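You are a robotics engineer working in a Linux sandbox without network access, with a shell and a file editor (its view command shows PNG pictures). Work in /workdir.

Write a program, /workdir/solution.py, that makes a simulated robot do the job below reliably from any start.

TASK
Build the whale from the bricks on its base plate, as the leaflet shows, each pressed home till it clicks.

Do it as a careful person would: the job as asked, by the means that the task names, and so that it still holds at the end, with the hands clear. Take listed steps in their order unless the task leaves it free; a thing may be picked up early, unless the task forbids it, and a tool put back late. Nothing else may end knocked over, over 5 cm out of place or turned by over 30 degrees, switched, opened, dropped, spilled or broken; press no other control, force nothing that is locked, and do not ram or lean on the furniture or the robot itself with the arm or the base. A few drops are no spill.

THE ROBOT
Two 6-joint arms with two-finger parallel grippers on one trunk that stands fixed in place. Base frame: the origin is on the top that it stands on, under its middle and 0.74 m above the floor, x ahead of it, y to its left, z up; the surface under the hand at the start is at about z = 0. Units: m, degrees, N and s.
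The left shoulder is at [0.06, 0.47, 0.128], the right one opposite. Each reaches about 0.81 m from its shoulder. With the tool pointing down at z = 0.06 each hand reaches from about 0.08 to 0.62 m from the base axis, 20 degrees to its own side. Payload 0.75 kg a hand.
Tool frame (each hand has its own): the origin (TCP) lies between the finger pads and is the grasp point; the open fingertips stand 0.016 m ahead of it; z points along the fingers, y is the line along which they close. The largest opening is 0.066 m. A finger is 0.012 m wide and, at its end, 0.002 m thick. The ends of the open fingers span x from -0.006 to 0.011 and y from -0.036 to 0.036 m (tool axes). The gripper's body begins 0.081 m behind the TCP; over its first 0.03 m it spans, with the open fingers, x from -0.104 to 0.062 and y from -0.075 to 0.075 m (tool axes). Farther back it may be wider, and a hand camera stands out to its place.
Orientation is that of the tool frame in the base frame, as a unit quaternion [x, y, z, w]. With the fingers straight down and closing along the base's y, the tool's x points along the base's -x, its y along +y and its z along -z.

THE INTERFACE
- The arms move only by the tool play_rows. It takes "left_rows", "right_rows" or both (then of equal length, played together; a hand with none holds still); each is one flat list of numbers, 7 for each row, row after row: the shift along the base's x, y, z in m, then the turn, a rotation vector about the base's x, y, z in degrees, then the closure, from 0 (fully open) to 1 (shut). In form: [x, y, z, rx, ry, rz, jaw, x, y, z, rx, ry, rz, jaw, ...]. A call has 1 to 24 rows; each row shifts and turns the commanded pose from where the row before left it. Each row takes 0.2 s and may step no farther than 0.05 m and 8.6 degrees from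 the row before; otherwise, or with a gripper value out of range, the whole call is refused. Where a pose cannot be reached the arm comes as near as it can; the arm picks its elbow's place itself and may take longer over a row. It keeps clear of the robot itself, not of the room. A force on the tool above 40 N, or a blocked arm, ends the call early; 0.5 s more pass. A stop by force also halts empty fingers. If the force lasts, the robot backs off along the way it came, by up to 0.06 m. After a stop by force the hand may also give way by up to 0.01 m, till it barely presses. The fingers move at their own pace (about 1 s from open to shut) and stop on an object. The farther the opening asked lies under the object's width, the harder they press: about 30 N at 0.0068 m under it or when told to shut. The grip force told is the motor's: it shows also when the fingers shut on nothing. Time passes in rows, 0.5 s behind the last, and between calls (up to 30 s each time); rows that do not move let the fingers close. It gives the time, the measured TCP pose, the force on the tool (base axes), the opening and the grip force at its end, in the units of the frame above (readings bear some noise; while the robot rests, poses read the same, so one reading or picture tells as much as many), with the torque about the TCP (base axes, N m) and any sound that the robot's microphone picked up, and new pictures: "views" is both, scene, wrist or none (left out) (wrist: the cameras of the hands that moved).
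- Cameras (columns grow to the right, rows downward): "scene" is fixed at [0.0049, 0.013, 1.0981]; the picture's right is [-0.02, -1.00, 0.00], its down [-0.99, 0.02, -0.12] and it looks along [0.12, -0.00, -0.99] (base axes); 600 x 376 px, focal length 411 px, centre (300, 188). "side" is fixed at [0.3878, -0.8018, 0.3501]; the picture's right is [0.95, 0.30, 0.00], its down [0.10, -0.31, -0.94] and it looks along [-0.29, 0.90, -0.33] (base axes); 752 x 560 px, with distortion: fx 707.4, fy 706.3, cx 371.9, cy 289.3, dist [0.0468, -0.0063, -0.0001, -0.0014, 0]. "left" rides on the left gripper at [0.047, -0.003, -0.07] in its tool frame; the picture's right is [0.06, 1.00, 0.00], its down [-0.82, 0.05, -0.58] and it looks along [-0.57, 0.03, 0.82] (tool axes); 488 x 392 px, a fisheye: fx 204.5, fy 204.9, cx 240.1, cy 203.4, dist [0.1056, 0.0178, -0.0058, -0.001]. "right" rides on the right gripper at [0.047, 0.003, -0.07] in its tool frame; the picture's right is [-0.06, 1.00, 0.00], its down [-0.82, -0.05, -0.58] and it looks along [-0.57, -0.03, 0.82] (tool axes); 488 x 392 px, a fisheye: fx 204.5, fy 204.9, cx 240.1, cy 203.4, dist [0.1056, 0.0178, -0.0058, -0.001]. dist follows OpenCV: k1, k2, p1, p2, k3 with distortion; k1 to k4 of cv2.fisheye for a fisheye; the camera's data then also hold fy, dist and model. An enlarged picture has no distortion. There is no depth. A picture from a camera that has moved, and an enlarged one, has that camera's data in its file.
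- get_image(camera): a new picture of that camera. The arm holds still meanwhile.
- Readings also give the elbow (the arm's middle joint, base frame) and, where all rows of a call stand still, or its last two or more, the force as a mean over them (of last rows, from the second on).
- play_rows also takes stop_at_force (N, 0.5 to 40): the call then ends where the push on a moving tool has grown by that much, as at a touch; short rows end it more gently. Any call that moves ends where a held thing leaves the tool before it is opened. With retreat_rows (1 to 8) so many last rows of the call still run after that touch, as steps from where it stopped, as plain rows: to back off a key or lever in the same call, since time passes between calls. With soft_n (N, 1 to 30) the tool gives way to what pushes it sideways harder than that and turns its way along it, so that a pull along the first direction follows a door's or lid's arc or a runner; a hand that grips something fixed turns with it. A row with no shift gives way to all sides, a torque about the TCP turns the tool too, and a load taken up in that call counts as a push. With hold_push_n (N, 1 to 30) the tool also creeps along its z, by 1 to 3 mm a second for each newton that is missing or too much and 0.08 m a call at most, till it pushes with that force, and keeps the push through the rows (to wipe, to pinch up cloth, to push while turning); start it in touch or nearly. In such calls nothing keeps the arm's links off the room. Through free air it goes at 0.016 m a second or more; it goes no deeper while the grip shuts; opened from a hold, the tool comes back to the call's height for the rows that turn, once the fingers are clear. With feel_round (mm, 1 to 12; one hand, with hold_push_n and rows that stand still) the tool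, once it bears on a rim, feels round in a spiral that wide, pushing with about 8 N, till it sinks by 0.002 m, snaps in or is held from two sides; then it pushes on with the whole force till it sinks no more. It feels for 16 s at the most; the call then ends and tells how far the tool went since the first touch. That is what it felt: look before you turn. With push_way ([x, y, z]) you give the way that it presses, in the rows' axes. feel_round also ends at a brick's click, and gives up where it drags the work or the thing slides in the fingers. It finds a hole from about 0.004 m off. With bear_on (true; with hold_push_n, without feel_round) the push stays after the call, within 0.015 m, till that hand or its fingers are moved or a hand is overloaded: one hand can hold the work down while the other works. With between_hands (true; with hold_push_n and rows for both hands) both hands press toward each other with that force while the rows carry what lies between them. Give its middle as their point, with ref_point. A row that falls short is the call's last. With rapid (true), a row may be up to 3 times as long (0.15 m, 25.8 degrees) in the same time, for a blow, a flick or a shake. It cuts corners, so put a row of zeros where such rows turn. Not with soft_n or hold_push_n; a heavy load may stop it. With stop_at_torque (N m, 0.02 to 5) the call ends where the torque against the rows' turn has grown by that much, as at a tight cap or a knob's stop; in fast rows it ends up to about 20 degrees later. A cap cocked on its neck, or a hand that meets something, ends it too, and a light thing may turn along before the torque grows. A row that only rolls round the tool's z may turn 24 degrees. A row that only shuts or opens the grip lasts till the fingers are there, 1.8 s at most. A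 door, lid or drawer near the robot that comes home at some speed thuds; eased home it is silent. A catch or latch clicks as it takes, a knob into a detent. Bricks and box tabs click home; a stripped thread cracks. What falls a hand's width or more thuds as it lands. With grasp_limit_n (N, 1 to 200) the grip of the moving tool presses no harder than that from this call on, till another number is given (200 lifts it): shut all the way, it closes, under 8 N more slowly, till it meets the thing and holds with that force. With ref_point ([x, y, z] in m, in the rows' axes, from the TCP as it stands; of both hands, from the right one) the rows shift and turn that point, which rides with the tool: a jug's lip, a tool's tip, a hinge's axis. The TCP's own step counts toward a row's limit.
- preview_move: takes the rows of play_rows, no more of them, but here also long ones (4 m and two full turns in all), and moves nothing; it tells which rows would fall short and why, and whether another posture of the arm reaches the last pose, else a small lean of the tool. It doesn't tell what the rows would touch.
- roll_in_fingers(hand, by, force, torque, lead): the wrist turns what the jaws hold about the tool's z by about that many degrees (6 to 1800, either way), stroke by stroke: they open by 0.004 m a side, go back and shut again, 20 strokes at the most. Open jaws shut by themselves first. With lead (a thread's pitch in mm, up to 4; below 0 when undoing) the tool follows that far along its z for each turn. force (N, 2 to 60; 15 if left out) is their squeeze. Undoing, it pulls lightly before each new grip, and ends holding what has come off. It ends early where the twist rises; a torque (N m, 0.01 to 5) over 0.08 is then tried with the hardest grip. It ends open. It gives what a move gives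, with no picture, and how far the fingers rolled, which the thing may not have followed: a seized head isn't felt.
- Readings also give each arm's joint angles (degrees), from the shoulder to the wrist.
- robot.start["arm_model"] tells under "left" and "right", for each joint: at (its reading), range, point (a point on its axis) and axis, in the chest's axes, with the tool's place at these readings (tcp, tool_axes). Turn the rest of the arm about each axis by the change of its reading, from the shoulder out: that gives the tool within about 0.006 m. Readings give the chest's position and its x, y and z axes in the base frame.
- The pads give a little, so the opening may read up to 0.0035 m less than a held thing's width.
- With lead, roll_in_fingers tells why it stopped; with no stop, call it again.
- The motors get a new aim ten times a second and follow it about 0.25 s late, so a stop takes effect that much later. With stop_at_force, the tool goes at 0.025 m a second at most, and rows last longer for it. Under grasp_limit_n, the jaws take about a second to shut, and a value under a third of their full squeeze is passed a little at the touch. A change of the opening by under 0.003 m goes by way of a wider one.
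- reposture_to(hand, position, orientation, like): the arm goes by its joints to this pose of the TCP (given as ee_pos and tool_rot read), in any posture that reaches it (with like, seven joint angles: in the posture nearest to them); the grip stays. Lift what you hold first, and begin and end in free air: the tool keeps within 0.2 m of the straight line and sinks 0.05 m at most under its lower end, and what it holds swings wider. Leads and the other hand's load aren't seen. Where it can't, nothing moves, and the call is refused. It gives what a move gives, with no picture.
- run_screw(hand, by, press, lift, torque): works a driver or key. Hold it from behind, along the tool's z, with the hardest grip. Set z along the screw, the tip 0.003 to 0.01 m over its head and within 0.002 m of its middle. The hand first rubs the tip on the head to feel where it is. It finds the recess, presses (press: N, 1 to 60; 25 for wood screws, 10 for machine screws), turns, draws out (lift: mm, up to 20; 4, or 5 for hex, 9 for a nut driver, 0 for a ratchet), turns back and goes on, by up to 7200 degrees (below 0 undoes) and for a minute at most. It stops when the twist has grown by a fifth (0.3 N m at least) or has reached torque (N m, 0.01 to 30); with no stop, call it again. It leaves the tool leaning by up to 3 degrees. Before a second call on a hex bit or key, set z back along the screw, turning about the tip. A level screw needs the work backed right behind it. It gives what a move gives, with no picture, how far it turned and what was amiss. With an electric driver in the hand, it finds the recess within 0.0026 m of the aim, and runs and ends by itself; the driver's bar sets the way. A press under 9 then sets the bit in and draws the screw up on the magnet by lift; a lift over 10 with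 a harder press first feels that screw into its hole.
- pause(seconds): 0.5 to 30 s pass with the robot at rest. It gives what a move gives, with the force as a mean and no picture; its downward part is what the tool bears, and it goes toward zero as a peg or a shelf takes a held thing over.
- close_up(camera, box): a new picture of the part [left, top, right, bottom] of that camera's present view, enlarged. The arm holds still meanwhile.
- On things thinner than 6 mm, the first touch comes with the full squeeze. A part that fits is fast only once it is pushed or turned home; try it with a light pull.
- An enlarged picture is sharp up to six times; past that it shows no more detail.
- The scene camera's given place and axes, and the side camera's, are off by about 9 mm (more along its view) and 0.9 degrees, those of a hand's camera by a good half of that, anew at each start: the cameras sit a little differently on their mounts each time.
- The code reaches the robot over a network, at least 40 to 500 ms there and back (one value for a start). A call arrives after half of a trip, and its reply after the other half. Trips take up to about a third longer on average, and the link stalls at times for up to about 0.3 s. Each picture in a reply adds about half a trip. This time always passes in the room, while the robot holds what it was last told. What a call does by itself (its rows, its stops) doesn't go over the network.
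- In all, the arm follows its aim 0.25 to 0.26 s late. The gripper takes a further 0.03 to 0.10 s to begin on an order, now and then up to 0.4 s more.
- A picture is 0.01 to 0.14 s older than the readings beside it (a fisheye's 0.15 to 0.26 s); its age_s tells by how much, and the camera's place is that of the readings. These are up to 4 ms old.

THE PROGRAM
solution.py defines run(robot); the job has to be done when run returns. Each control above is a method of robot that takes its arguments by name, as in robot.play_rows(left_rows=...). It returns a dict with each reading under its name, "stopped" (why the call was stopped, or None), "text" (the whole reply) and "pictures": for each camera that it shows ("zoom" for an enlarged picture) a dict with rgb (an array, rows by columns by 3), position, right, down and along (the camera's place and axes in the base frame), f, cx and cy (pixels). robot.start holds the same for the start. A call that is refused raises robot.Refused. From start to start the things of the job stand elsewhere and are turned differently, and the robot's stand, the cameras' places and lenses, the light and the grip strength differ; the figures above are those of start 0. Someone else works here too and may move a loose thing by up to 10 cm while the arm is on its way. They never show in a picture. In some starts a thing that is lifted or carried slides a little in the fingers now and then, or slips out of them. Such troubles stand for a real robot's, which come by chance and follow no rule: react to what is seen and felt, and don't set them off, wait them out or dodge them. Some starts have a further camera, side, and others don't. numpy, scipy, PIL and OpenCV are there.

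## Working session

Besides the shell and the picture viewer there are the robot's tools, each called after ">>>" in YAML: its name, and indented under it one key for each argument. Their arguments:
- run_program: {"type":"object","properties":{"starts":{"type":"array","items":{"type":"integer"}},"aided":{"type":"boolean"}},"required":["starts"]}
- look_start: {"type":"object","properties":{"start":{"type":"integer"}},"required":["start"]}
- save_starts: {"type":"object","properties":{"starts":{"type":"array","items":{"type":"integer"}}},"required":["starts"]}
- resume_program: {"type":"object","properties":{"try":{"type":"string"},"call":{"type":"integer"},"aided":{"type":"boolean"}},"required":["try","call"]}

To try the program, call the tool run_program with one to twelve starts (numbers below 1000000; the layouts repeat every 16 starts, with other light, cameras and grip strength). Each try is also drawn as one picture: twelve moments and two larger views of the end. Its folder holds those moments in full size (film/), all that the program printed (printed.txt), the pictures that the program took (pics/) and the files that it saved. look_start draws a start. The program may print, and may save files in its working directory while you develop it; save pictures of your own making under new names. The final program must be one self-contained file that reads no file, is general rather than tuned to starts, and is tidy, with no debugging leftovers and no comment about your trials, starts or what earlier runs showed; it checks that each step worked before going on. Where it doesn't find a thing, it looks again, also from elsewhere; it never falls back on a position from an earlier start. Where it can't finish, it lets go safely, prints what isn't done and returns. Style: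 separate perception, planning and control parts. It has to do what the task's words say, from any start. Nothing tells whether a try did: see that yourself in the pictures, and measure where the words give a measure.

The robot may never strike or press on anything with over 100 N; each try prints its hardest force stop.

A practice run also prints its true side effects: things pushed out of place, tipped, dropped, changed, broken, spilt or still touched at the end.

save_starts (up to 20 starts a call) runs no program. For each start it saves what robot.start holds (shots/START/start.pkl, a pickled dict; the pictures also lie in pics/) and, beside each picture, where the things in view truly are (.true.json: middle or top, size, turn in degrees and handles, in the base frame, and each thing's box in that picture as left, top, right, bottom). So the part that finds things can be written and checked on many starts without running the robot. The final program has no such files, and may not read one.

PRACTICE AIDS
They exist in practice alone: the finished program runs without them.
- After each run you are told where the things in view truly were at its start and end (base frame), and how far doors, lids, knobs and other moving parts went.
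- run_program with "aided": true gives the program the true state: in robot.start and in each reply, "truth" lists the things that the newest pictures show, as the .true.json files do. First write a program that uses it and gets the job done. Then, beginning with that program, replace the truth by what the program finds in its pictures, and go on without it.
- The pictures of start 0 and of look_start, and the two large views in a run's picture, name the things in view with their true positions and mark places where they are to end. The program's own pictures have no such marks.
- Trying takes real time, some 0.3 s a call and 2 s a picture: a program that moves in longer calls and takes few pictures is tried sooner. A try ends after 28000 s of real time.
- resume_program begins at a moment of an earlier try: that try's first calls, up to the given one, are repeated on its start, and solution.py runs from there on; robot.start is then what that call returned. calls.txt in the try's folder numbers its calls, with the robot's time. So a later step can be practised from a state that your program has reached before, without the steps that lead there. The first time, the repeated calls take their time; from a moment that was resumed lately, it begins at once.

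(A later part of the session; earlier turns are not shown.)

```bash
cd /workdir && cat src/b_fit.py src/c_hand.py
```

```text
# =============================================================================
# Perception: pictures and the fit of a known form to their edges
# =============================================================================

class Picture:
    """A picture with its camera. `frame` is the camera's pose (right, down, along) in the base frame."""

    def __init__(self, data):
        self.rgb = np.ascontiguousarray(data["rgb"])
        self.frame = pose(data["position"], Rotation.from_matrix(
            np.c_[data["right"], data["down"], data["along"]]).as_matrix())
        self.focal = np.array([data["f"], data.get("fy", data["f"])], float)
        self.centre = np.array([data["cx"], data["cy"]], float) - PIXEL_CENTRE
        self.size = np.array(self.rgb.shape[1::-1])
        self.model, self.dist = data.get("model"), data.get("dist")
        self._gradients = {}

    def project(self, points):
        """Pixels of points given in the camera's frame."""
        points = np.asarray(points, float)
        xy, z = points[..., :2], points[..., 2:]
        if self.model == "fisheye":
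            radius = np.maximum(np.linalg.norm(xy, axis=-1, keepdims=True), 1e-9)
            angle = np.minimum(np.arctan2(radius, z), 1.5)
            flat = xy / radius * angle * np.polyval([*self.dist[::-1], 1], angle ** 2)
        else:
            flat = xy / np.maximum(z, 1e-3)
            if self.model == "radial":
                square = np.minimum((flat ** 2).sum(-1, keepdims=True), 2)
                flat = flat * (1 + self.dist[0] * square + self.dist[1] * square ** 2)
        return flat * self.focal + self.centre

    def contains(self, pixels, border=2):
        return ((pixels >= border) & (pixels <= self.size - 1 - border)).all(-1)

    def gradients(self, blur):
        """Gradients along x and y of the three colours, on a scale where shade and light count alike."""
        if blur not in self._gradients:
            tone = np.log(cv2.GaussianBlur(self.rgb.astype(np.float32), (0, 0), blur) + 12)
            self._gradients[blur] = [cv2.Sobel(tone, cv2.CV_32F, *d, scale=blur / 8) for d in ((1, 0), (0, 1))]
        return self._gradients[blur]


PIXEL_CENTRE = 0.5
WEAK_EDGE = 0.025


def sample(image, pixels):
    pixels = np.asarray(pixels, np.float32)
    return cv2.remap(image, pixels[..., 0], pixels[..., 1], cv2.INTER_LINEAR, borderMode=cv2.BORDER_REPLICATE)


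class Fit:
    """Where a body lies in a camera's frame, and how well its edges bear that out."""

    def __init__(self, place, score=0.0, count=0, information=None, kind_scores=(0, 0, 0)):
        self.pose, self.score, self.count = place, score, count
        self.information, self.kind_scores = information, kind_scores


def visible_edges(picture, body, place, hidden, spacing):
    points, tangents, kinds = body.edges(inverse(place)[:3, 3], spacing)
    seen = apply(place, points)
    keep = picture.contains(picture.project(seen), 3)
    if hidden is not None:
        keep[keep] = ~hidden(seen[keep])
    return points[keep], tangents[keep], kinds[keep]


def edge_candidates(picture, pixels, normals, reach, blur):
    """Along each normal: the offsets of the picture's edges and how much each one counts."""
    steps = np.arange(-np.ceil(reach) - 1, np.ceil(reach) + 1.01, 0.5 if reach < 5 else 1.0)
    grid = pixels[:, None] + steps[:, None] * normals[:, None]
    gx, gy = (sample(g, grid) for g in picture.gradients(blur))
    nx, ny = normals[:, None, :1].astype(np.float32), normals[:, None, 1:].astype(np.float32)
    across = np.sqrt(((gx * nx + gy * ny) ** 2).sum(2))
    along = np.sqrt(((gx * ny - gy * nx) ** 2).sum(2))
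    left, middle, right = across[:, :-2], across[:, 1:-1], across[:, 2:]
    peak = (middle > left) & (middle >= right)
    shift = 0.5 * (left - right) / np.minimum(left + right - 2 * middle, -1e-9)
    clean = np.maximum(middle - 1.5 * along[:, 1:-1], 0)
    strength = np.where(peak, clean ** 2 / (clean ** 2 + WEAK_EDGE ** 2), 0)
    strength *= np.sqrt(middle / (across.max(1, keepdims=True) + 1e-9))
    return steps[1:-1] + np.clip(shift, -1, 1) * (steps[1] - steps[0]), strength


def fit_edges(picture, body, place, spread, hidden=None, prior=None, widths=(1.2, 0.6, 0.3, 0.15), spacing=1.2):
    """Pull the body's pose (camera frame) onto the picture's edges, searching ever narrower (widths in mm).

    `spread` is the 6x6 information of the prior pose; `hidden` tells which points other things cover.
    """
    prior = place if prior is None else prior
    scale = picture.focal[0] / np.linalg.norm(place[:3, 3]) * MM
    for width in widths:
        sigma = max(width * scale, 0.6)
        points, tangents, kinds = visible_edges(picture, body, place, hidden, spacing * MM)
        if len(points) < 20:
            return Fit(place)
        seen = apply(place, points)
        pixels = picture.project(seen)
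        normals = unit(picture.project(seen + 1e-4 * tangents @ place[:3, :3].T) - pixels) @ [[0, 1], [-1, 0]]
        offsets, strength = edge_candidates(picture, pixels, normals, 3 * sigma, 1.0 if sigma < 2.5 else 1.5)
        slope = np.stack([((picture.project(seen + 1e-5 * axis) - pixels) * normals).sum(1) / 1e-5
                          for axis in np.eye(3)], 1)
        jacobian = np.c_[slope, np.cross(seen - place[:3, 3], slope)]
        moved, away = np.zeros(6), difference(place, prior)
        for _ in range(10):
            miss = offsets - (jacobian @ moved)[:, None]
            match = strength * np.exp(-0.5 * (miss / sigma) ** 2)
            share = match / (match.sum(1, keepdims=True) + 0.25)
            weight = 1 / (2.0 * sigma) ** 2
            information = weight * (jacobian.T * share.sum(1)) @ jacobian
            moved += np.linalg.solve(information + spread,
                                     weight * jacobian.T @ (share * miss).sum(1) - spread @ (away + moved))
        place = nudged(place, moved)
    best = match.max(1)
    kind_scores = [best[kinds == k].mean() if (kinds == k).any() else 0.0 for k in range(3)]
    return Fit(place, best.mean(), len(best), information, kind_scores)


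def information_of(shift, turn, axes=np.eye(3)):
    """Information matrix of a pose known within `shift` and `turn` along and about the given axes."""
    out = np.zeros((6, 6))
    out[:3, :3] = (axes / np.broadcast_to(shift, 3) ** 2) @ axes.T
    out[3:, 3:] = (axes / np.broadcast_to(turn, 3) ** 2) @ axes.T
    return out


def direction_field(image):
    """Edge directions of a picture as a two-channel field, alike for either polarity."""
    tone = np.log(cv2.GaussianBlur(image.astype(np.float32), (0, 0), 0.8) + 12)
    gx, gy = (cv2.Sobel(tone, cv2.CV_32F, *d, scale=1 / 8) for d in ((1, 0), (0, 1)))
    xx, yy, xy = (gx * gx).sum(2), (gy * gy).sum(2), (gx * gy).sum(2)
    norm = xx + yy + (2 * WEAK_EDGE) ** 2
    return np.dstack([(xx - yy) / norm, 2 * xy / norm])


def search_edges(picture, body, place, level, reach, yaws, lifts=(0.0,), hidden=None, cell=0.6 * MM, keep=3):
    """Best poses of the body, slid up to `reach` in its plane, turned by `yaws` and raised by `lifts`.

    The picture is laid out on the plane `level` above the body's foot and matched with the body's edges.
    """
    eye = inverse(place)[:3, 3]
    radius = 1.1 * np.linalg.norm(body.corners()[:, :2], axis=1).max() + 8 * MM
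    inner, slide = int(radius / cell), int(reach / cell)
    axis = np.arange(-inner - slide, inner + slide + 1) * cell
    ground = apply(place, np.dstack([*np.meshgrid(axis, axis), np.full((len(axis),) * 2, level)]))
    pixels = picture.project(ground)
    scale = picture.focal[0] / np.linalg.norm(place[:3, 3]) * cell
    source = cv2.GaussianBlur(picture.rgb, (0, 0), 0.35 * scale) if scale > 1.5 else picture.rgb
    field = direction_field(sample(source, pixels))
    valid = picture.contains(pixels)
    if hidden is not None:
        coarse = ground[::3, ::3]
        covered = hidden(coarse.reshape(-1, 3)).reshape(coarse.shape[:2])
        valid &= ~np.repeat(np.repeat(covered, 3, 0), 3, 1)[:len(axis), :len(axis)]
    field = cv2.GaussianBlur(field * valid[..., None], (0, 0), 0.7)
    found = []
    for yaw in yaws:
        turn = flat_pose(0, 0, 0, yaw)
        points, tangents, _ = body.edges(apply(inverse(turn), eye), 1.5 * cell)
        for lift in lifts:
            raised = unit(eye) * lift
            a, b = (apply(turn, p) + raised - eye for p in (points, points + 1e-4 * tangents))
            a, b = (eye[:2] + v[:, :2] * (level - eye[2]) / v[:, 2:] for v in (a, b))
            t = unit(b - a)
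            index = np.clip(np.round(a / cell).astype(int) + inner, 0, 2 * inner)
            template = np.zeros((2 * inner + 1, 2 * inner + 1, 2), np.float32)
            np.add.at(template, (index[:, 1], index[:, 0]),
                      np.c_[t[:, 1] ** 2 - t[:, 0] ** 2, -2 * t[:, 0] * t[:, 1]] / len(a))
            scores = cv2.matchTemplate(field, template, cv2.TM_CCORR)
            for _ in range(min(keep, 2)):
                _, score, _, at = cv2.minMaxLoc(scores)
                shift = np.r_[(np.array(at) - slide) * cell, 0] * (1 - raised[2] / (eye[2] - level))
                found.append((score, place @ pose(shift + raised) @ turn))
                cv2.circle(scores, at, int(4 * MM / cell), -1.0, -1)
    found.sort(key=lambda item: -item[0])
    return found[:keep]


# =============================================================================
# Perception: the robot's own fingers, and where its hands truly are
# =============================================================================

OPEN_WIDTH = 66 * MM
TIP_AHEAD = 16 * MM
TIP_HALF = 4.9 * MM
TIP_THICK = 1.8 * MM
TAPER_FAR, TAPER_NEAR, TAPER_IN, TAPER_OUT = 0.363, 0.2, 0.102, 0.445


class Fingers:
    """The two tapered fingers at one opening. Origin: between their tips; axes: the tool's."""

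    def __init__(self, opening):
        self.gap = opening / 2

    def edges(self, eye, spacing):
        near, far = np.array([TIP_HALF, self.gap, 0]), np.array([-TIP_HALF, self.gap, 0])
        outer = near + (0, TIP_THICK, 0)
        lines = [(near, far), (far, far + 30 * MM * np.array([-TAPER_FAR, TAPER_IN, -1])),
                 (outer, outer + 20 * MM * np.array([TAPER_NEAR, TAPER_OUT, -1]))]
        lines += [(p * (1, -1, 1), q * (1, -1, 1)) for p, q in lines]
        share = np.linspace(0.1, 0.9, 24)[:, None]
        points = np.concatenate([p + share * (q - p) for p, q in lines])
        tangents = np.repeat([unit(q - p) for p, q in lines], len(share), 0)
        return points, tangents, np.zeros(len(points), int)

    def hides(self, eye, points, margin=0.5 * MM):
        planes = np.array([(0, 0, 1, 0), (0, -1, -TAPER_IN, -self.gap), (0, 1, TAPER_OUT, self.gap + TIP_THICK),
                           (-1, 0, TAPER_FAR, TIP_HALF), (1, 0, TAPER_NEAR, TIP_HALF)], float)
        return (convex_hides(planes, eye, points, margin)
                | convex_hides(planes * (1, -1, 1, 1), eye, points, margin))


def cover(*things):
    """A test of which points (camera frame) are hidden by any of the (body, pose in camera frame, margin)."""
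    def hidden(points):
        out = np.zeros(len(points), bool)
        for body, place, margin in things:
            back = inverse(place)
            out[~out] = body.hides(back[:3, 3], apply(back, points[~out]), margin)
        return out
    return hidden


def find_fingertips(pictures, expected):
    """Pose of the fingertips in a hand camera's frame, from (picture, opening) pairs, and the fit's score."""
    picture, opening = pictures[-1]
    points, tangents, _ = Fingers(opening).edges(None, None)
    starts = []
    for shift in itertools.product(np.arange(-16, 17, 1.0), np.arange(-16, 17, 1.0), (-10, -5, 0, 5, 10)):
        starts.append(np.array(shift) * MM)
    starts = np.array(starts)
    total = np.zeros(len(starts))
    for picture, opening in pictures:
        points, tangents, _ = (v[::3] for v in Fingers(opening).edges(None, None))
        seen = apply(expected, points)
        normals = unit(picture.project(seen + 1e-4 * tangents @ expected[:3, :3].T)
                       - picture.project(seen)) @ [[0, 1], [-1, 0]]
        pixels = picture.project(seen + starts[:, None])
        gx, gy = (sample(g.sum(2), pixels) for g in picture.gradients(3.0))
        total += np.minimum(np.abs(gx * normals[:, 0] + gy * normals[:, 1]), 0.6).mean(1)
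    place = pose(starts[total.argmax()]) @ expected
    loose = information_of(8 * MM, 0.4 * DEG)
    for widths in ((1.5, 0.8), (0.5, 0.3), (0.2,)):
        fits = [fit_edges(picture, Fingers(opening), place, loose, widths=widths) for picture, opening in pictures]
        fits = [f for f in fits if f.information is not None]
        turned = np.r_[np.zeros(3), difference(expected, place)[3:]]
        step = np.linalg.solve(loose + sum(f.information for f in fits),
                               loose @ turned + sum(f.information @ difference(f.pose, place) for f in fits))
        place = nudged(place, step)
    return place, np.mean([f.score for f in fits])


class Chain:
    """An arm's kinematics as the robot reports them; the end of the chain lies between the fingertips."""

    JOINTS = [0, 1, 3, 4, 5, 6]

    def __init__(self, start, side):
        model = start["arm_model"][side]
        chest = pose(start["chest position"], Rotation.from_matrix(np.array(start["chest axes"]).T).as_matrix())
        self.home = np.array(model["at"])[self.JOINTS] * DEG
        self.limits = np.array(model["range"])[self.JOINTS] * DEG
        self.points = apply(chest, np.array(model["point"])[self.JOINTS])
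        self.axes = unit(np.array(model["axis"])[self.JOINTS] @ chest[:3, :3].T)
        self.tool = chest @ pose(model["tcp"], Rotation.from_matrix(np.array(model["tool_axes"]).T).as_matrix())
        self.shoulder = self.points[1]

    def forward(self, joints):
        """The fingertips' pose and its Jacobian."""
        carried, axes, points = np.eye(4), [], []
        for axis, point, angle in zip(self.axes, self.points, joints - self.home):
            axes.append(carried[:3, :3] @ axis)
            points.append(apply(carried, point))
            turn = rot(axis * angle)
            carried = carried @ pose(point - turn @ point, turn)
        tips = carried @ self.tool @ TCP_TO_TIPS
        return tips, np.r_[np.cross(axes, tips[:3, 3] - points).T, np.transpose(axes)]

    def solve(self, target, joints):
        """Joint angles near the given ones that bring the fingertips to the target, and the distance left."""
        joints = np.array(joints, float)
        for _ in range(40):
            tips, jacobian = self.forward(joints)
            miss = difference(target, tips)
            if np.abs(miss).max() < 1e-6:
                break
            step = np.linalg.solve(jacobian.T @ jacobian + 1e-5 * np.eye(6), jacobian.T @ miss)
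            joints += step * min(1.0, 0.4 / np.abs(step).max())
        return joints, np.linalg.norm(miss[:3])


TCP_TO_TIPS = pose((0, 0, TIP_AHEAD))


class Calibration:
    """Offsets of an arm's joint readings, learnt from its camera's looks at things that lie flat."""

    OFFSET_SPREAD = np.array([0.7, 0.7, 1.0, 3.0, 3.0, 3.0]) * DEG
    LOOK_SPREAD = np.array([1 * MM, 1 * MM, 1.5 * MM, 0.5 * DEG, 0.5 * DEG, 0.7 * DEG])

    def __init__(self, chain):
        self.chain = chain
        self.offsets = np.zeros(6)
        self.tracks = {}

    def add(self, track, joints, seen, floor=None):
        """A thing was seen at `seen` from the fingertips; looks of one track show it at one place."""
        self.tracks.setdefault(track, []).append((joints, seen, floor))
        for _ in range(2):
            self._improve()

    def _improve(self):
        normal = np.diag(self.OFFSET_SPREAD ** -2)
        pull = -normal @ self.offsets
        for looks in list(self.tracks.values())[-30:]:
            rows, misses, anchor = [], [], None
            for joints, seen, floor in looks[-4:]:
                tips, jacobian = self.chain.forward(joints + self.offsets)
                thing = tips @ seen
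                if anchor is None:
                    anchor = flat_pose(*thing[:2, 3], thing[2, 3] if floor is None else floor, yaw_of(thing))
                jacobian[:3] += np.cross(jacobian[3:].T, thing[:3, 3] - tips[:3, 3]).T
                free = np.eye(6)[:, [0, 1, 5] if floor is not None else [0, 1, 2, 5]]
                miss = difference(anchor, thing)
                miss[5] = wrap(miss[5], np.pi / 2)
                weight = 1 / self.LOOK_SPREAD
                rows.append((jacobian * weight[:, None], free * weight[:, None]))
                misses.append(miss * weight)
            width = min(free.shape[1] for _, free in rows)
            if any(free.shape[1] != width for _, free in rows):
                continue
            jacobian, free = (np.concatenate(x) for x in zip(*rows))
            keep = np.eye(len(free)) - free @ np.linalg.pinv(free)
            jacobian, miss = keep @ jacobian, keep @ np.concatenate(misses)
            trust = 1 / (1 + (miss / 3) ** 2) if len(self.tracks) > 2 else np.ones(len(miss))
            normal += (jacobian.T * trust) @ jacobian
            pull += (jacobian.T * trust) @ miss
        self.offsets = self.offsets + np.linalg.solve(normal, pull)
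```

```bash
cd /workdir && cat src/d_scan.py
```

```text
# =============================================================================
# Perception: finding the board, the base plate and the loose parts in a picture
# =============================================================================

WORK_AREA = np.array([[-0.1, -0.56], [0.56, 0.66]])
GROUND_LEVEL = 15 * MM
LEAST_PATCH = 300 * MM ** 2
FAIR_FIT = 0.42


# Colours as log(red/green), log(blue/green) and log brightness, each relative to the wood and the board.
# Every colour runs from how it looks in shade to how it looks in glare.
COLOURS = {
    "white": [(-0.15, 0.25, 0.15), (-0.13, 0.25, 0.7)],
    "grey": [(-0.2, 0.3, -0.5), (-0.2, 0.3, -0.1), (-0.17, 0.3, 0.1)],
    "red": [(1.3, 0.25, -0.9), (0.65, 0.25, -0.3), (0.1, 0.22, 0.4)],
    "blue": [(-1.3, 1.2, -1.3), (-0.7, 1.0, -0.6), (-0.4, 0.8, -0.25), (-0.25, 0.48, 0.1)],
    "light blue": [(-0.8, 0.65, -0.3), (-0.5, 0.5, 0.1), (-0.32, 0.4, 0.45)],
}
COLOUR_SPREAD, SHADOW_SPREAD = np.array([0.1, 0.1, 0.25]), 0.65


def colour_distance(tints, colour):
    stops = np.array(COLOURS[colour])
    track = np.concatenate([np.linspace(p, q, 6) for p, q in zip(stops, stops[1:])])
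    off = np.asarray(tints)[..., None, :] - track
    off[..., 2] *= np.where(off[..., 2] < 0, COLOUR_SPREAD[2] / SHADOW_SPREAD, 1)
    return np.linalg.norm(off / COLOUR_SPREAD, axis=-1).min(-1)


class Ground:
    """A picture laid out on the table's plane, with its cells sorted into bare, green and other."""

    CELL = 1.25 * MM

    def __init__(self, picture, hidden=None, area=WORK_AREA):
        self.picture, self.eye = picture, picture.frame[:3, 3]
        x, y = (np.arange(low, high, self.CELL) for low, high in np.transpose(area))
        self.points = np.dstack([*np.meshgrid(x, y), np.full((len(y), len(x)), GROUND_LEVEL)])
        seen = apply(inverse(picture.frame), self.points)
        pixels = picture.project(seen)
        self.visible = picture.contains(pixels) & (seen[..., 2] > 0)
        if hidden is not None:
            coarse = self.visible[::3, ::3].copy()
            coarse[coarse] = ~hidden(seen[::3, ::3][coarse])
            self.visible &= np.repeat(np.repeat(coarse, 3, 0), 3, 1)[:len(y), :len(x)]
        tone = np.log(cv2.GaussianBlur(sample(picture.rgb, pixels).astype(np.float32), (0, 0), 1.0) + 6)
        tints = np.dstack([tone[..., 0] - tone[..., 1], tone[..., 2] - tone[..., 1], tone.mean(2)])
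        tan = self.visible & (np.abs(tints[..., 0] - 0.22) < 0.25) & (np.abs(tints[..., 1] + 0.42) < 0.28)
        self.tints = tints - (np.median(tints[tan], 0) if tan.any() else (0.13, -0.3, 4.7))
        red, blue, light = np.moveaxis(self.tints, 2, 0)
        self.green = self.visible & (red < -0.17) & (blue < -0.1)
        cool = blue - 0.5 * red
        shadows = self.visible & ~self.green & (light < -0.25) & (cool < 0.3)
        if shadows.sum() > 300:
            cool = cool + np.clip(np.median(cool[shadows] / -light[shadows]), 0, 0.3) * np.clip(light, -0.8, 0)
        self.close = close = self.eye[2] < 0.6
        neutral = cool > (0.18 if close else 0.15)
        self.other = self.visible & ((neutral & (light > (-1.7 if close else -0.7)))
                                     | (blue - red > 0.95) | ((red > 0.2) & (blue > 0.08)))
        self.glare = (light > 0.15) & (cool > -0.5)
        self.bare = self.visible & ~self.other & ~neutral & (light > (-1.7 if close else -1.2))

    def around(self, patch, margin=40):
        """The piece of the ground round a patch, and the patch in it."""
        x, y, width, height = cv2.boundingRect(patch.astype(np.uint8))
        window = np.s_[max(y - margin, 0):y + height + margin, max(x - margin, 0):x + width + margin]
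        piece = copy.copy(self)
        for name in ("points", "visible", "tints", "green", "other", "glare", "bare"):
            setattr(piece, name, getattr(self, name)[window])
        return piece, patch[window]

    def cells(self, points):
        """Where points (base frame) appear on the plane, as columns and rows."""
        rays = points - self.eye
        flat = self.eye[:2] + rays[..., :2] * (GROUND_LEVEL - self.eye[2]) / rays[..., 2:]
        return (flat - self.points[0, 0, :2]) / self.CELL

    def at(self, mask, points):
        """The mask's value where each point appears; False outside the piece of ground."""
        columns, rows = np.round(self.cells(points)).astype(int).T
        inside = (columns >= 0) & (columns < mask.shape[1]) & (rows >= 0) & (rows < mask.shape[0])
        return inside & mask[rows * inside, columns * inside]

    def shows_bare(self, point):
        """Whether the picture shows that nothing lies at that point."""
        column, row = np.round(self.cells(point)).astype(int)
        window = self.bare[max(row - 6, 0):max(row + 7, 0), max(column - 6, 0):max(column + 7, 0)]
        return window.sum() > 0.9 * 13 ** 2

    def shows_all(self, patch):
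        return self.visible[grown(patch, 3)].mean() > 0.97

    def silhouette(self, body, place):
        corners = apply(place, body.corners())
        hull = cv2.convexHull(np.round(self.cells(np.r_[corners, corners + (0, 0, STUD_H / 2)])).astype(np.int32))
        return cv2.fillConvexPoly(np.zeros(self.visible.shape, np.uint8), hull, 1) > 0

    def patches(self, mask):
        """The connected pieces of a mask, without specks and threads."""
        mask = (mask & self.visible).astype(np.uint8)
        mask = cv2.morphologyEx(mask, cv2.MORPH_CLOSE, np.ones((3, 3), np.uint8))
        mask = cv2.morphologyEx(mask, cv2.MORPH_OPEN, np.ones((7, 7), np.uint8))
        count, labels, stats, _ = cv2.connectedComponentsWithStats(mask)
        return [labels == k for k in range(1, count) if stats[k, cv2.CC_STAT_AREA] * self.CELL ** 2 > LEAST_PATCH]

    def middle(self, patch, height):
        """The point at that height which is seen in the middle of the patch."""
        ray = self.points[patch].mean(0) - self.eye
        return self.eye + ray * (height - self.eye[2]) / ray[2]


def fit_standing(picture, body, place, level, reach, yaws, hidden=None, cell=0.8 * MM):
    """Best fit of a body that stands upright near `place` (base frame). The fit's pose is in the camera's frame."""
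    start = inverse(picture.frame) @ place
    firm, loose = (information_of((10 * MM, 10 * MM, height), (tilt, tilt, 10 * DEG), start[:3, :3])
                   for height, tilt in ((0.5 * MM, 0.1 * DEG), (3 * MM, 1.0 * DEG)))
    rough = max((fit_edges(picture, body, found, firm, hidden, widths=(1.0, 0.5))
                 for _, found in search_edges(picture, body, start, level, reach, yaws, hidden=hidden, cell=cell)),
                key=lambda fit: fit.score)
    return fit_edges(picture, body, rough.pose, loose, hidden, widths=(0.5, 0.3, 0.15))


def upright(place, z=None):
    return flat_pose(place[0, 3], place[1, 3], place[2, 3] if z is None else z, yaw_of(place))


def find_board(picture):
    """The board's pose, with its y pointing away from the robot, and the score of the match."""
    place = flat_pose(*WORK_AREA.mean(0), 0, -np.pi / 2)
    for cell, reach, turn, step in ((4 * MM, 0.2, 30, 1.0), (1.2 * MM, 0.012, 1.2, 0.2)):
        score, found = search_edges(picture, Board(), inverse(picture.frame) @ place, Board.RIM_TOP, reach,
                                    np.arange(-turn, turn + step / 2, step) * DEG, cell=cell, keep=1)[0]
        place = picture.frame @ found
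    return place, score


def floor_at(board, point):
    inside = (np.abs(apply(inverse(board), point)[:2]) < Board.HALF).all()
    return Board.FLOOR if inside else 0.0


def fit_rim(picture, board, hidden):
    """The board's pose, shifted onto the pieces of its rim that a hand camera shows."""
    place = inverse(picture.frame) @ board
    points, tangents, _ = visible_edges(picture, Board(), place, hidden, 2 * MM)
    near = np.linalg.norm(apply(place, points), axis=1) < 0.22
    offsets, shift = np.arange(-16, 16.1, 0.5) * MM, np.zeros(3)
    for axis in (0, 1):
        across = near & (np.abs(tangents[:, axis]) < 0.5)
        if across.sum() < 60:
            continue
        seen = apply(place, points[across] + offsets[:, None, None] * np.eye(3)[axis])
        pixels = picture.project(seen)
        normals = unit(picture.project(seen + 1e-4 * place[:3, 1 - axis]) - pixels) @ [[0, 1], [-1, 0]]
        gx, gy = (sample(g.mean(2), pixels) for g in picture.gradients(2.0))
        strength = np.abs(gx * normals[..., 0] + gy * normals[..., 1]) - np.abs(gx * normals[..., 1] - gy * normals[..., 0])
        scores = (np.sqrt(np.clip(strength, 0, 0.1) / 0.1) * picture.contains(pixels)).mean(1)
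        RIM.append((axis, scores.max(), np.median(scores), across.sum()))  #DBG
        if scores.max() > 0.45:
            shift[axis] = offsets[scores.argmax()]
    return board @ pose(shift)


RIM = []  #DBG
def green_match(ground, body, place):
    """How well the green in the picture agrees with what would show of the base plate at that place (0 to 1)."""
    base, *parts = (ground.silhouette(single(shape), place @ seat) for shape, seat in body.members)
    expected = base & ~np.any(parts, 0) & ground.visible & (ground.green | ~ground.glare)
    return (expected & ground.green).sum() / max((expected | ground.green).sum(), 1)


def fit_to_green(ground, body, place, hidden):
    """Fit the grid of green studs near `place`, then choose the stud at which outline and colour agree best."""
    picture, back = ground.picture, inverse(ground.picture.frame)
    ground = ground.around(np.linalg.norm((ground.points - place[:3, 3])[..., :2], axis=2) < 0.17, 0)[0]
    green = grown(ground.green, 4)

    def not_green(points):
        return ~ground.at(green, apply(picture.frame, points))

    start = back @ place
    grids = search_edges(picture, BASE_PLATE.body, start, PLATE_H + STUD_H / 2, 9 * MM, np.arange(-6, 7, 1.5) * DEG,
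                         (-3 * MM, 0, 3 * MM), not_green, MM, keep=1)
    steps = [pose((i * PITCH, j * PITCH, 0)) for i in range(-4, 5) for j in range(-3, 4)]
    starts = sorted((grids[0][1] @ step for step in steps), key=lambda at: -green_match(ground, body, picture.frame @ at))
    spread = information_of(5 * MM, (0.5 * DEG, 0.5 * DEG, 2 * DEG), start[:3, :3])
    fits = [fit_edges(picture, body, at, spread, hidden, widths=(1.5, 0.7, 0.3), spacing=1.8) for at in starts[:3] + [start]]
    for fit in fits:
        match = green_match(ground, body, picture.frame @ fit.pose)
        RIM.append((fit.score, fit.kind_scores[0], match, np.linalg.norm(difference(fit.pose, start)[:3]) / MM))  #DBG
        fit.score = (fit.score + fit.kind_scores[0]) / 2 - 0.5 * max(0.95 - match, 0)
    return max(fits, key=lambda fit: fit.score - 0.03 * (np.linalg.norm(difference(fit.pose, start)[:3]) > PITCH / 2))


def find_assembly(ground, body, last, hidden=None):
    """Look for the base plate where it was last, and then wherever the picture is green."""
    best = Fit(np.eye(4)) if last is None else fit_to_green(ground, body, last, hidden)
    heading = 0.0 if last is None else yaw_of(last)
    green = cv2.morphologyEx(ground.green.astype(np.uint8), cv2.MORPH_CLOSE, np.ones((41, 41), np.uint8))
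    for patch in sorted(ground.patches(green > 0), key=np.sum)[:-3:-1]:
        if best.score < FAIR_FIT and patch.sum() * ground.CELL ** 2 > np.prod(BASE_PLATE.shape.half):
            middle, sides, angle = cv2.minAreaRect(ground.points[patch][:, :2].astype(np.float32))
            yaw = (angle + 90 * (sides[0] < sides[1])) * DEG
            for turn in (0, np.pi / 2):
                place = flat_pose(*middle, Board.FLOOR, heading + wrap(yaw + turn - heading, np.pi))
                best = max(best, fit_to_green(ground, body, place, hidden), key=lambda fit: fit.score)
    return best


def grown(mask, cells):
    return cv2.dilate(mask.astype(np.uint8), np.ones((2 * cells + 1,) * 2, np.uint8)) > 0


class Sighting:
    """A loose part as it was seen: for each kind that it may be, a score and a pose."""

    SURE, CLEAR = 1.1, 1.45

    def __init__(self, middle, tint, guesses):
        self.tint, self.guesses = tint, guesses
        self.kind = max(guesses, key=lambda kind: guesses[kind][0], default=None)
        self.score, self.pose = guesses[self.kind] if guesses else (0.0, pose(middle))
        self.known = self.score > self.SURE
        self.whole, self.inspected = True, False

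    def distance(self, point):
        return np.linalg.norm(self.pose[:2, 3] - point[:2])

    def doubt(self, kind):
        """How unlikely it is that this is a part of the given kind."""
        if self.inspected:
            return 0.0 if self.known and self.kind is kind else np.inf
        if self.known and self.whole:
            return self.score - self.guesses.get(kind, (0.0,))[0]
        return 0.15 + 0.1 * colour_distance(self.tint, kind.colour)


FEATURES = {}  #DBG
def try_kind(ground, patch, kind, place, reach, board, hidden):
    """Fit one kind of part to a patch. The score sums how well edges, silhouette, studs, colour and height agree."""
    shape = kind.shape
    yaws = np.arange(0, shape.symmetry - 1e-3, min(12 * DEG, 3.5 * MM / shape.half[0]))
    fit = fit_standing(ground.picture, kind.body, place, shape.height, reach, yaws, hidden, (0.9 if ground.close else 1.2) * MM)
    place = ground.picture.frame @ fit.pose
    outline = ground.silhouette(kind.body, place) & ground.visible
    both = outline & patch
    if not both.any():
        return 0.0, place
    overlap = 0.7 * both.sum() / patch.sum() + 0.3 - 1.5 * (outline & ~grown(patch, 1)).sum() / outline.sum()
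    studs = 0.08 * len(shape.studs) * (fit.kind_scores[1] - 0.35)
    tints = ground.tints[both]
    richness = tints[:, 1] - tints[:, 0] if "blue" in kind.colour else np.ones(len(tints))
    off_colour = colour_distance(np.median(tints[richness >= np.percentile(richness, 60)], 0), kind.colour)
    washed_out = max((1.1 if kind.colour == "blue" else 0.0) - np.percentile(richness, 95), 0)
    off_height = (place[2, 3] - floor_at(board, place[:3, 3])) / (2 * MM + 0.02 * np.linalg.norm(fit.pose[:3, 3]))
    FEATURES[kind.name] = (fit.score, overlap, studs, off_colour, washed_out, off_height, tilt_of(place) / DEG)  #DBG
    doubts = 0.03 * min(off_colour, 4) ** 2 + washed_out + 0.08 * min(abs(off_height), 3) ** 2
    return fit.score + overlap + studs - doubts, place


def identify(ground, patch, board, hidden):
    """Try the kinds that are as large as the patch; if none fits well, smaller ones, for parts may touch."""
    floor = floor_at(board, ground.middle(patch, GROUND_LEVEL))
    alike = {colour: (colour_distance(ground.tints[patch][::7], colour) < 3).mean() for colour in COLOURS}
    guesses = {}
    for least, most, reach in ((0.62, 1.45, 8 * MM), (1.45, 6, 35 * MM)) if ground.shows_all(patch) else ((0.4, 6, 35 * MM),):
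        for kind in LOOSE_KINDS:
            place = pose(np.r_[ground.middle(patch, floor + 0.6 * kind.shape.height)[:2], floor])
            share = patch.sum() / max(ground.silhouette(kind.body, place).sum(), 1)
            if least <= share < most and share * alike[kind.colour] > 0.4 * min(least, 1):
                guesses[kind] = try_kind(ground, patch, kind, place, reach, board, hidden)
        if any(score > Sighting.CLEAR for score, _ in guesses.values()):
            break
    sighting = Sighting(ground.middle(patch, GROUND_LEVEL), np.median(ground.tints[patch], 0), guesses)
    if sighting.known:
        patch = patch & grown(ground.silhouette(sighting.kind.body, sighting.pose), 13)
    sighting.whole = ground.shows_all(patch)
    return sighting


def find_parts(ground, board, hidden=None, wanted=lambda point, whole: True):
    """Sightings of the loose parts in the picture; a patch that fits no kind counts only if it lies by itself."""
    sightings = []
    patches = [ground.around(patch) for patch in ground.patches(ground.other)]
    while patches:
        piece, patch = patches.pop()
        middle = piece.middle(patch, GROUND_LEVEL)
        border = grown(patch, 6) & ~grown(patch, 2) & piece.visible
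        apart = piece.bare[border].sum() / max(border.sum(), 1)
        area = patch.sum() * piece.CELL ** 2
        behind = apply(inverse(board), middle)[1] > Board.HALF[1] + 10 * MM
        if area > 0.009 or behind or apart < 0.55 or not wanted(middle, piece.shows_all(patch)):
            continue
        sighting = identify(piece, patch, board, hidden)
        if sighting.known:
            taken = grown(piece.silhouette(sighting.kind.body, sighting.pose), 4)
            patches += [(piece, rest) for rest in piece.patches(patch & ~taken)]
        if sighting.known or (apart > 0.9 and area < 0.005 and sighting.whole):
            sightings.append(sighting)
    return sightings
```

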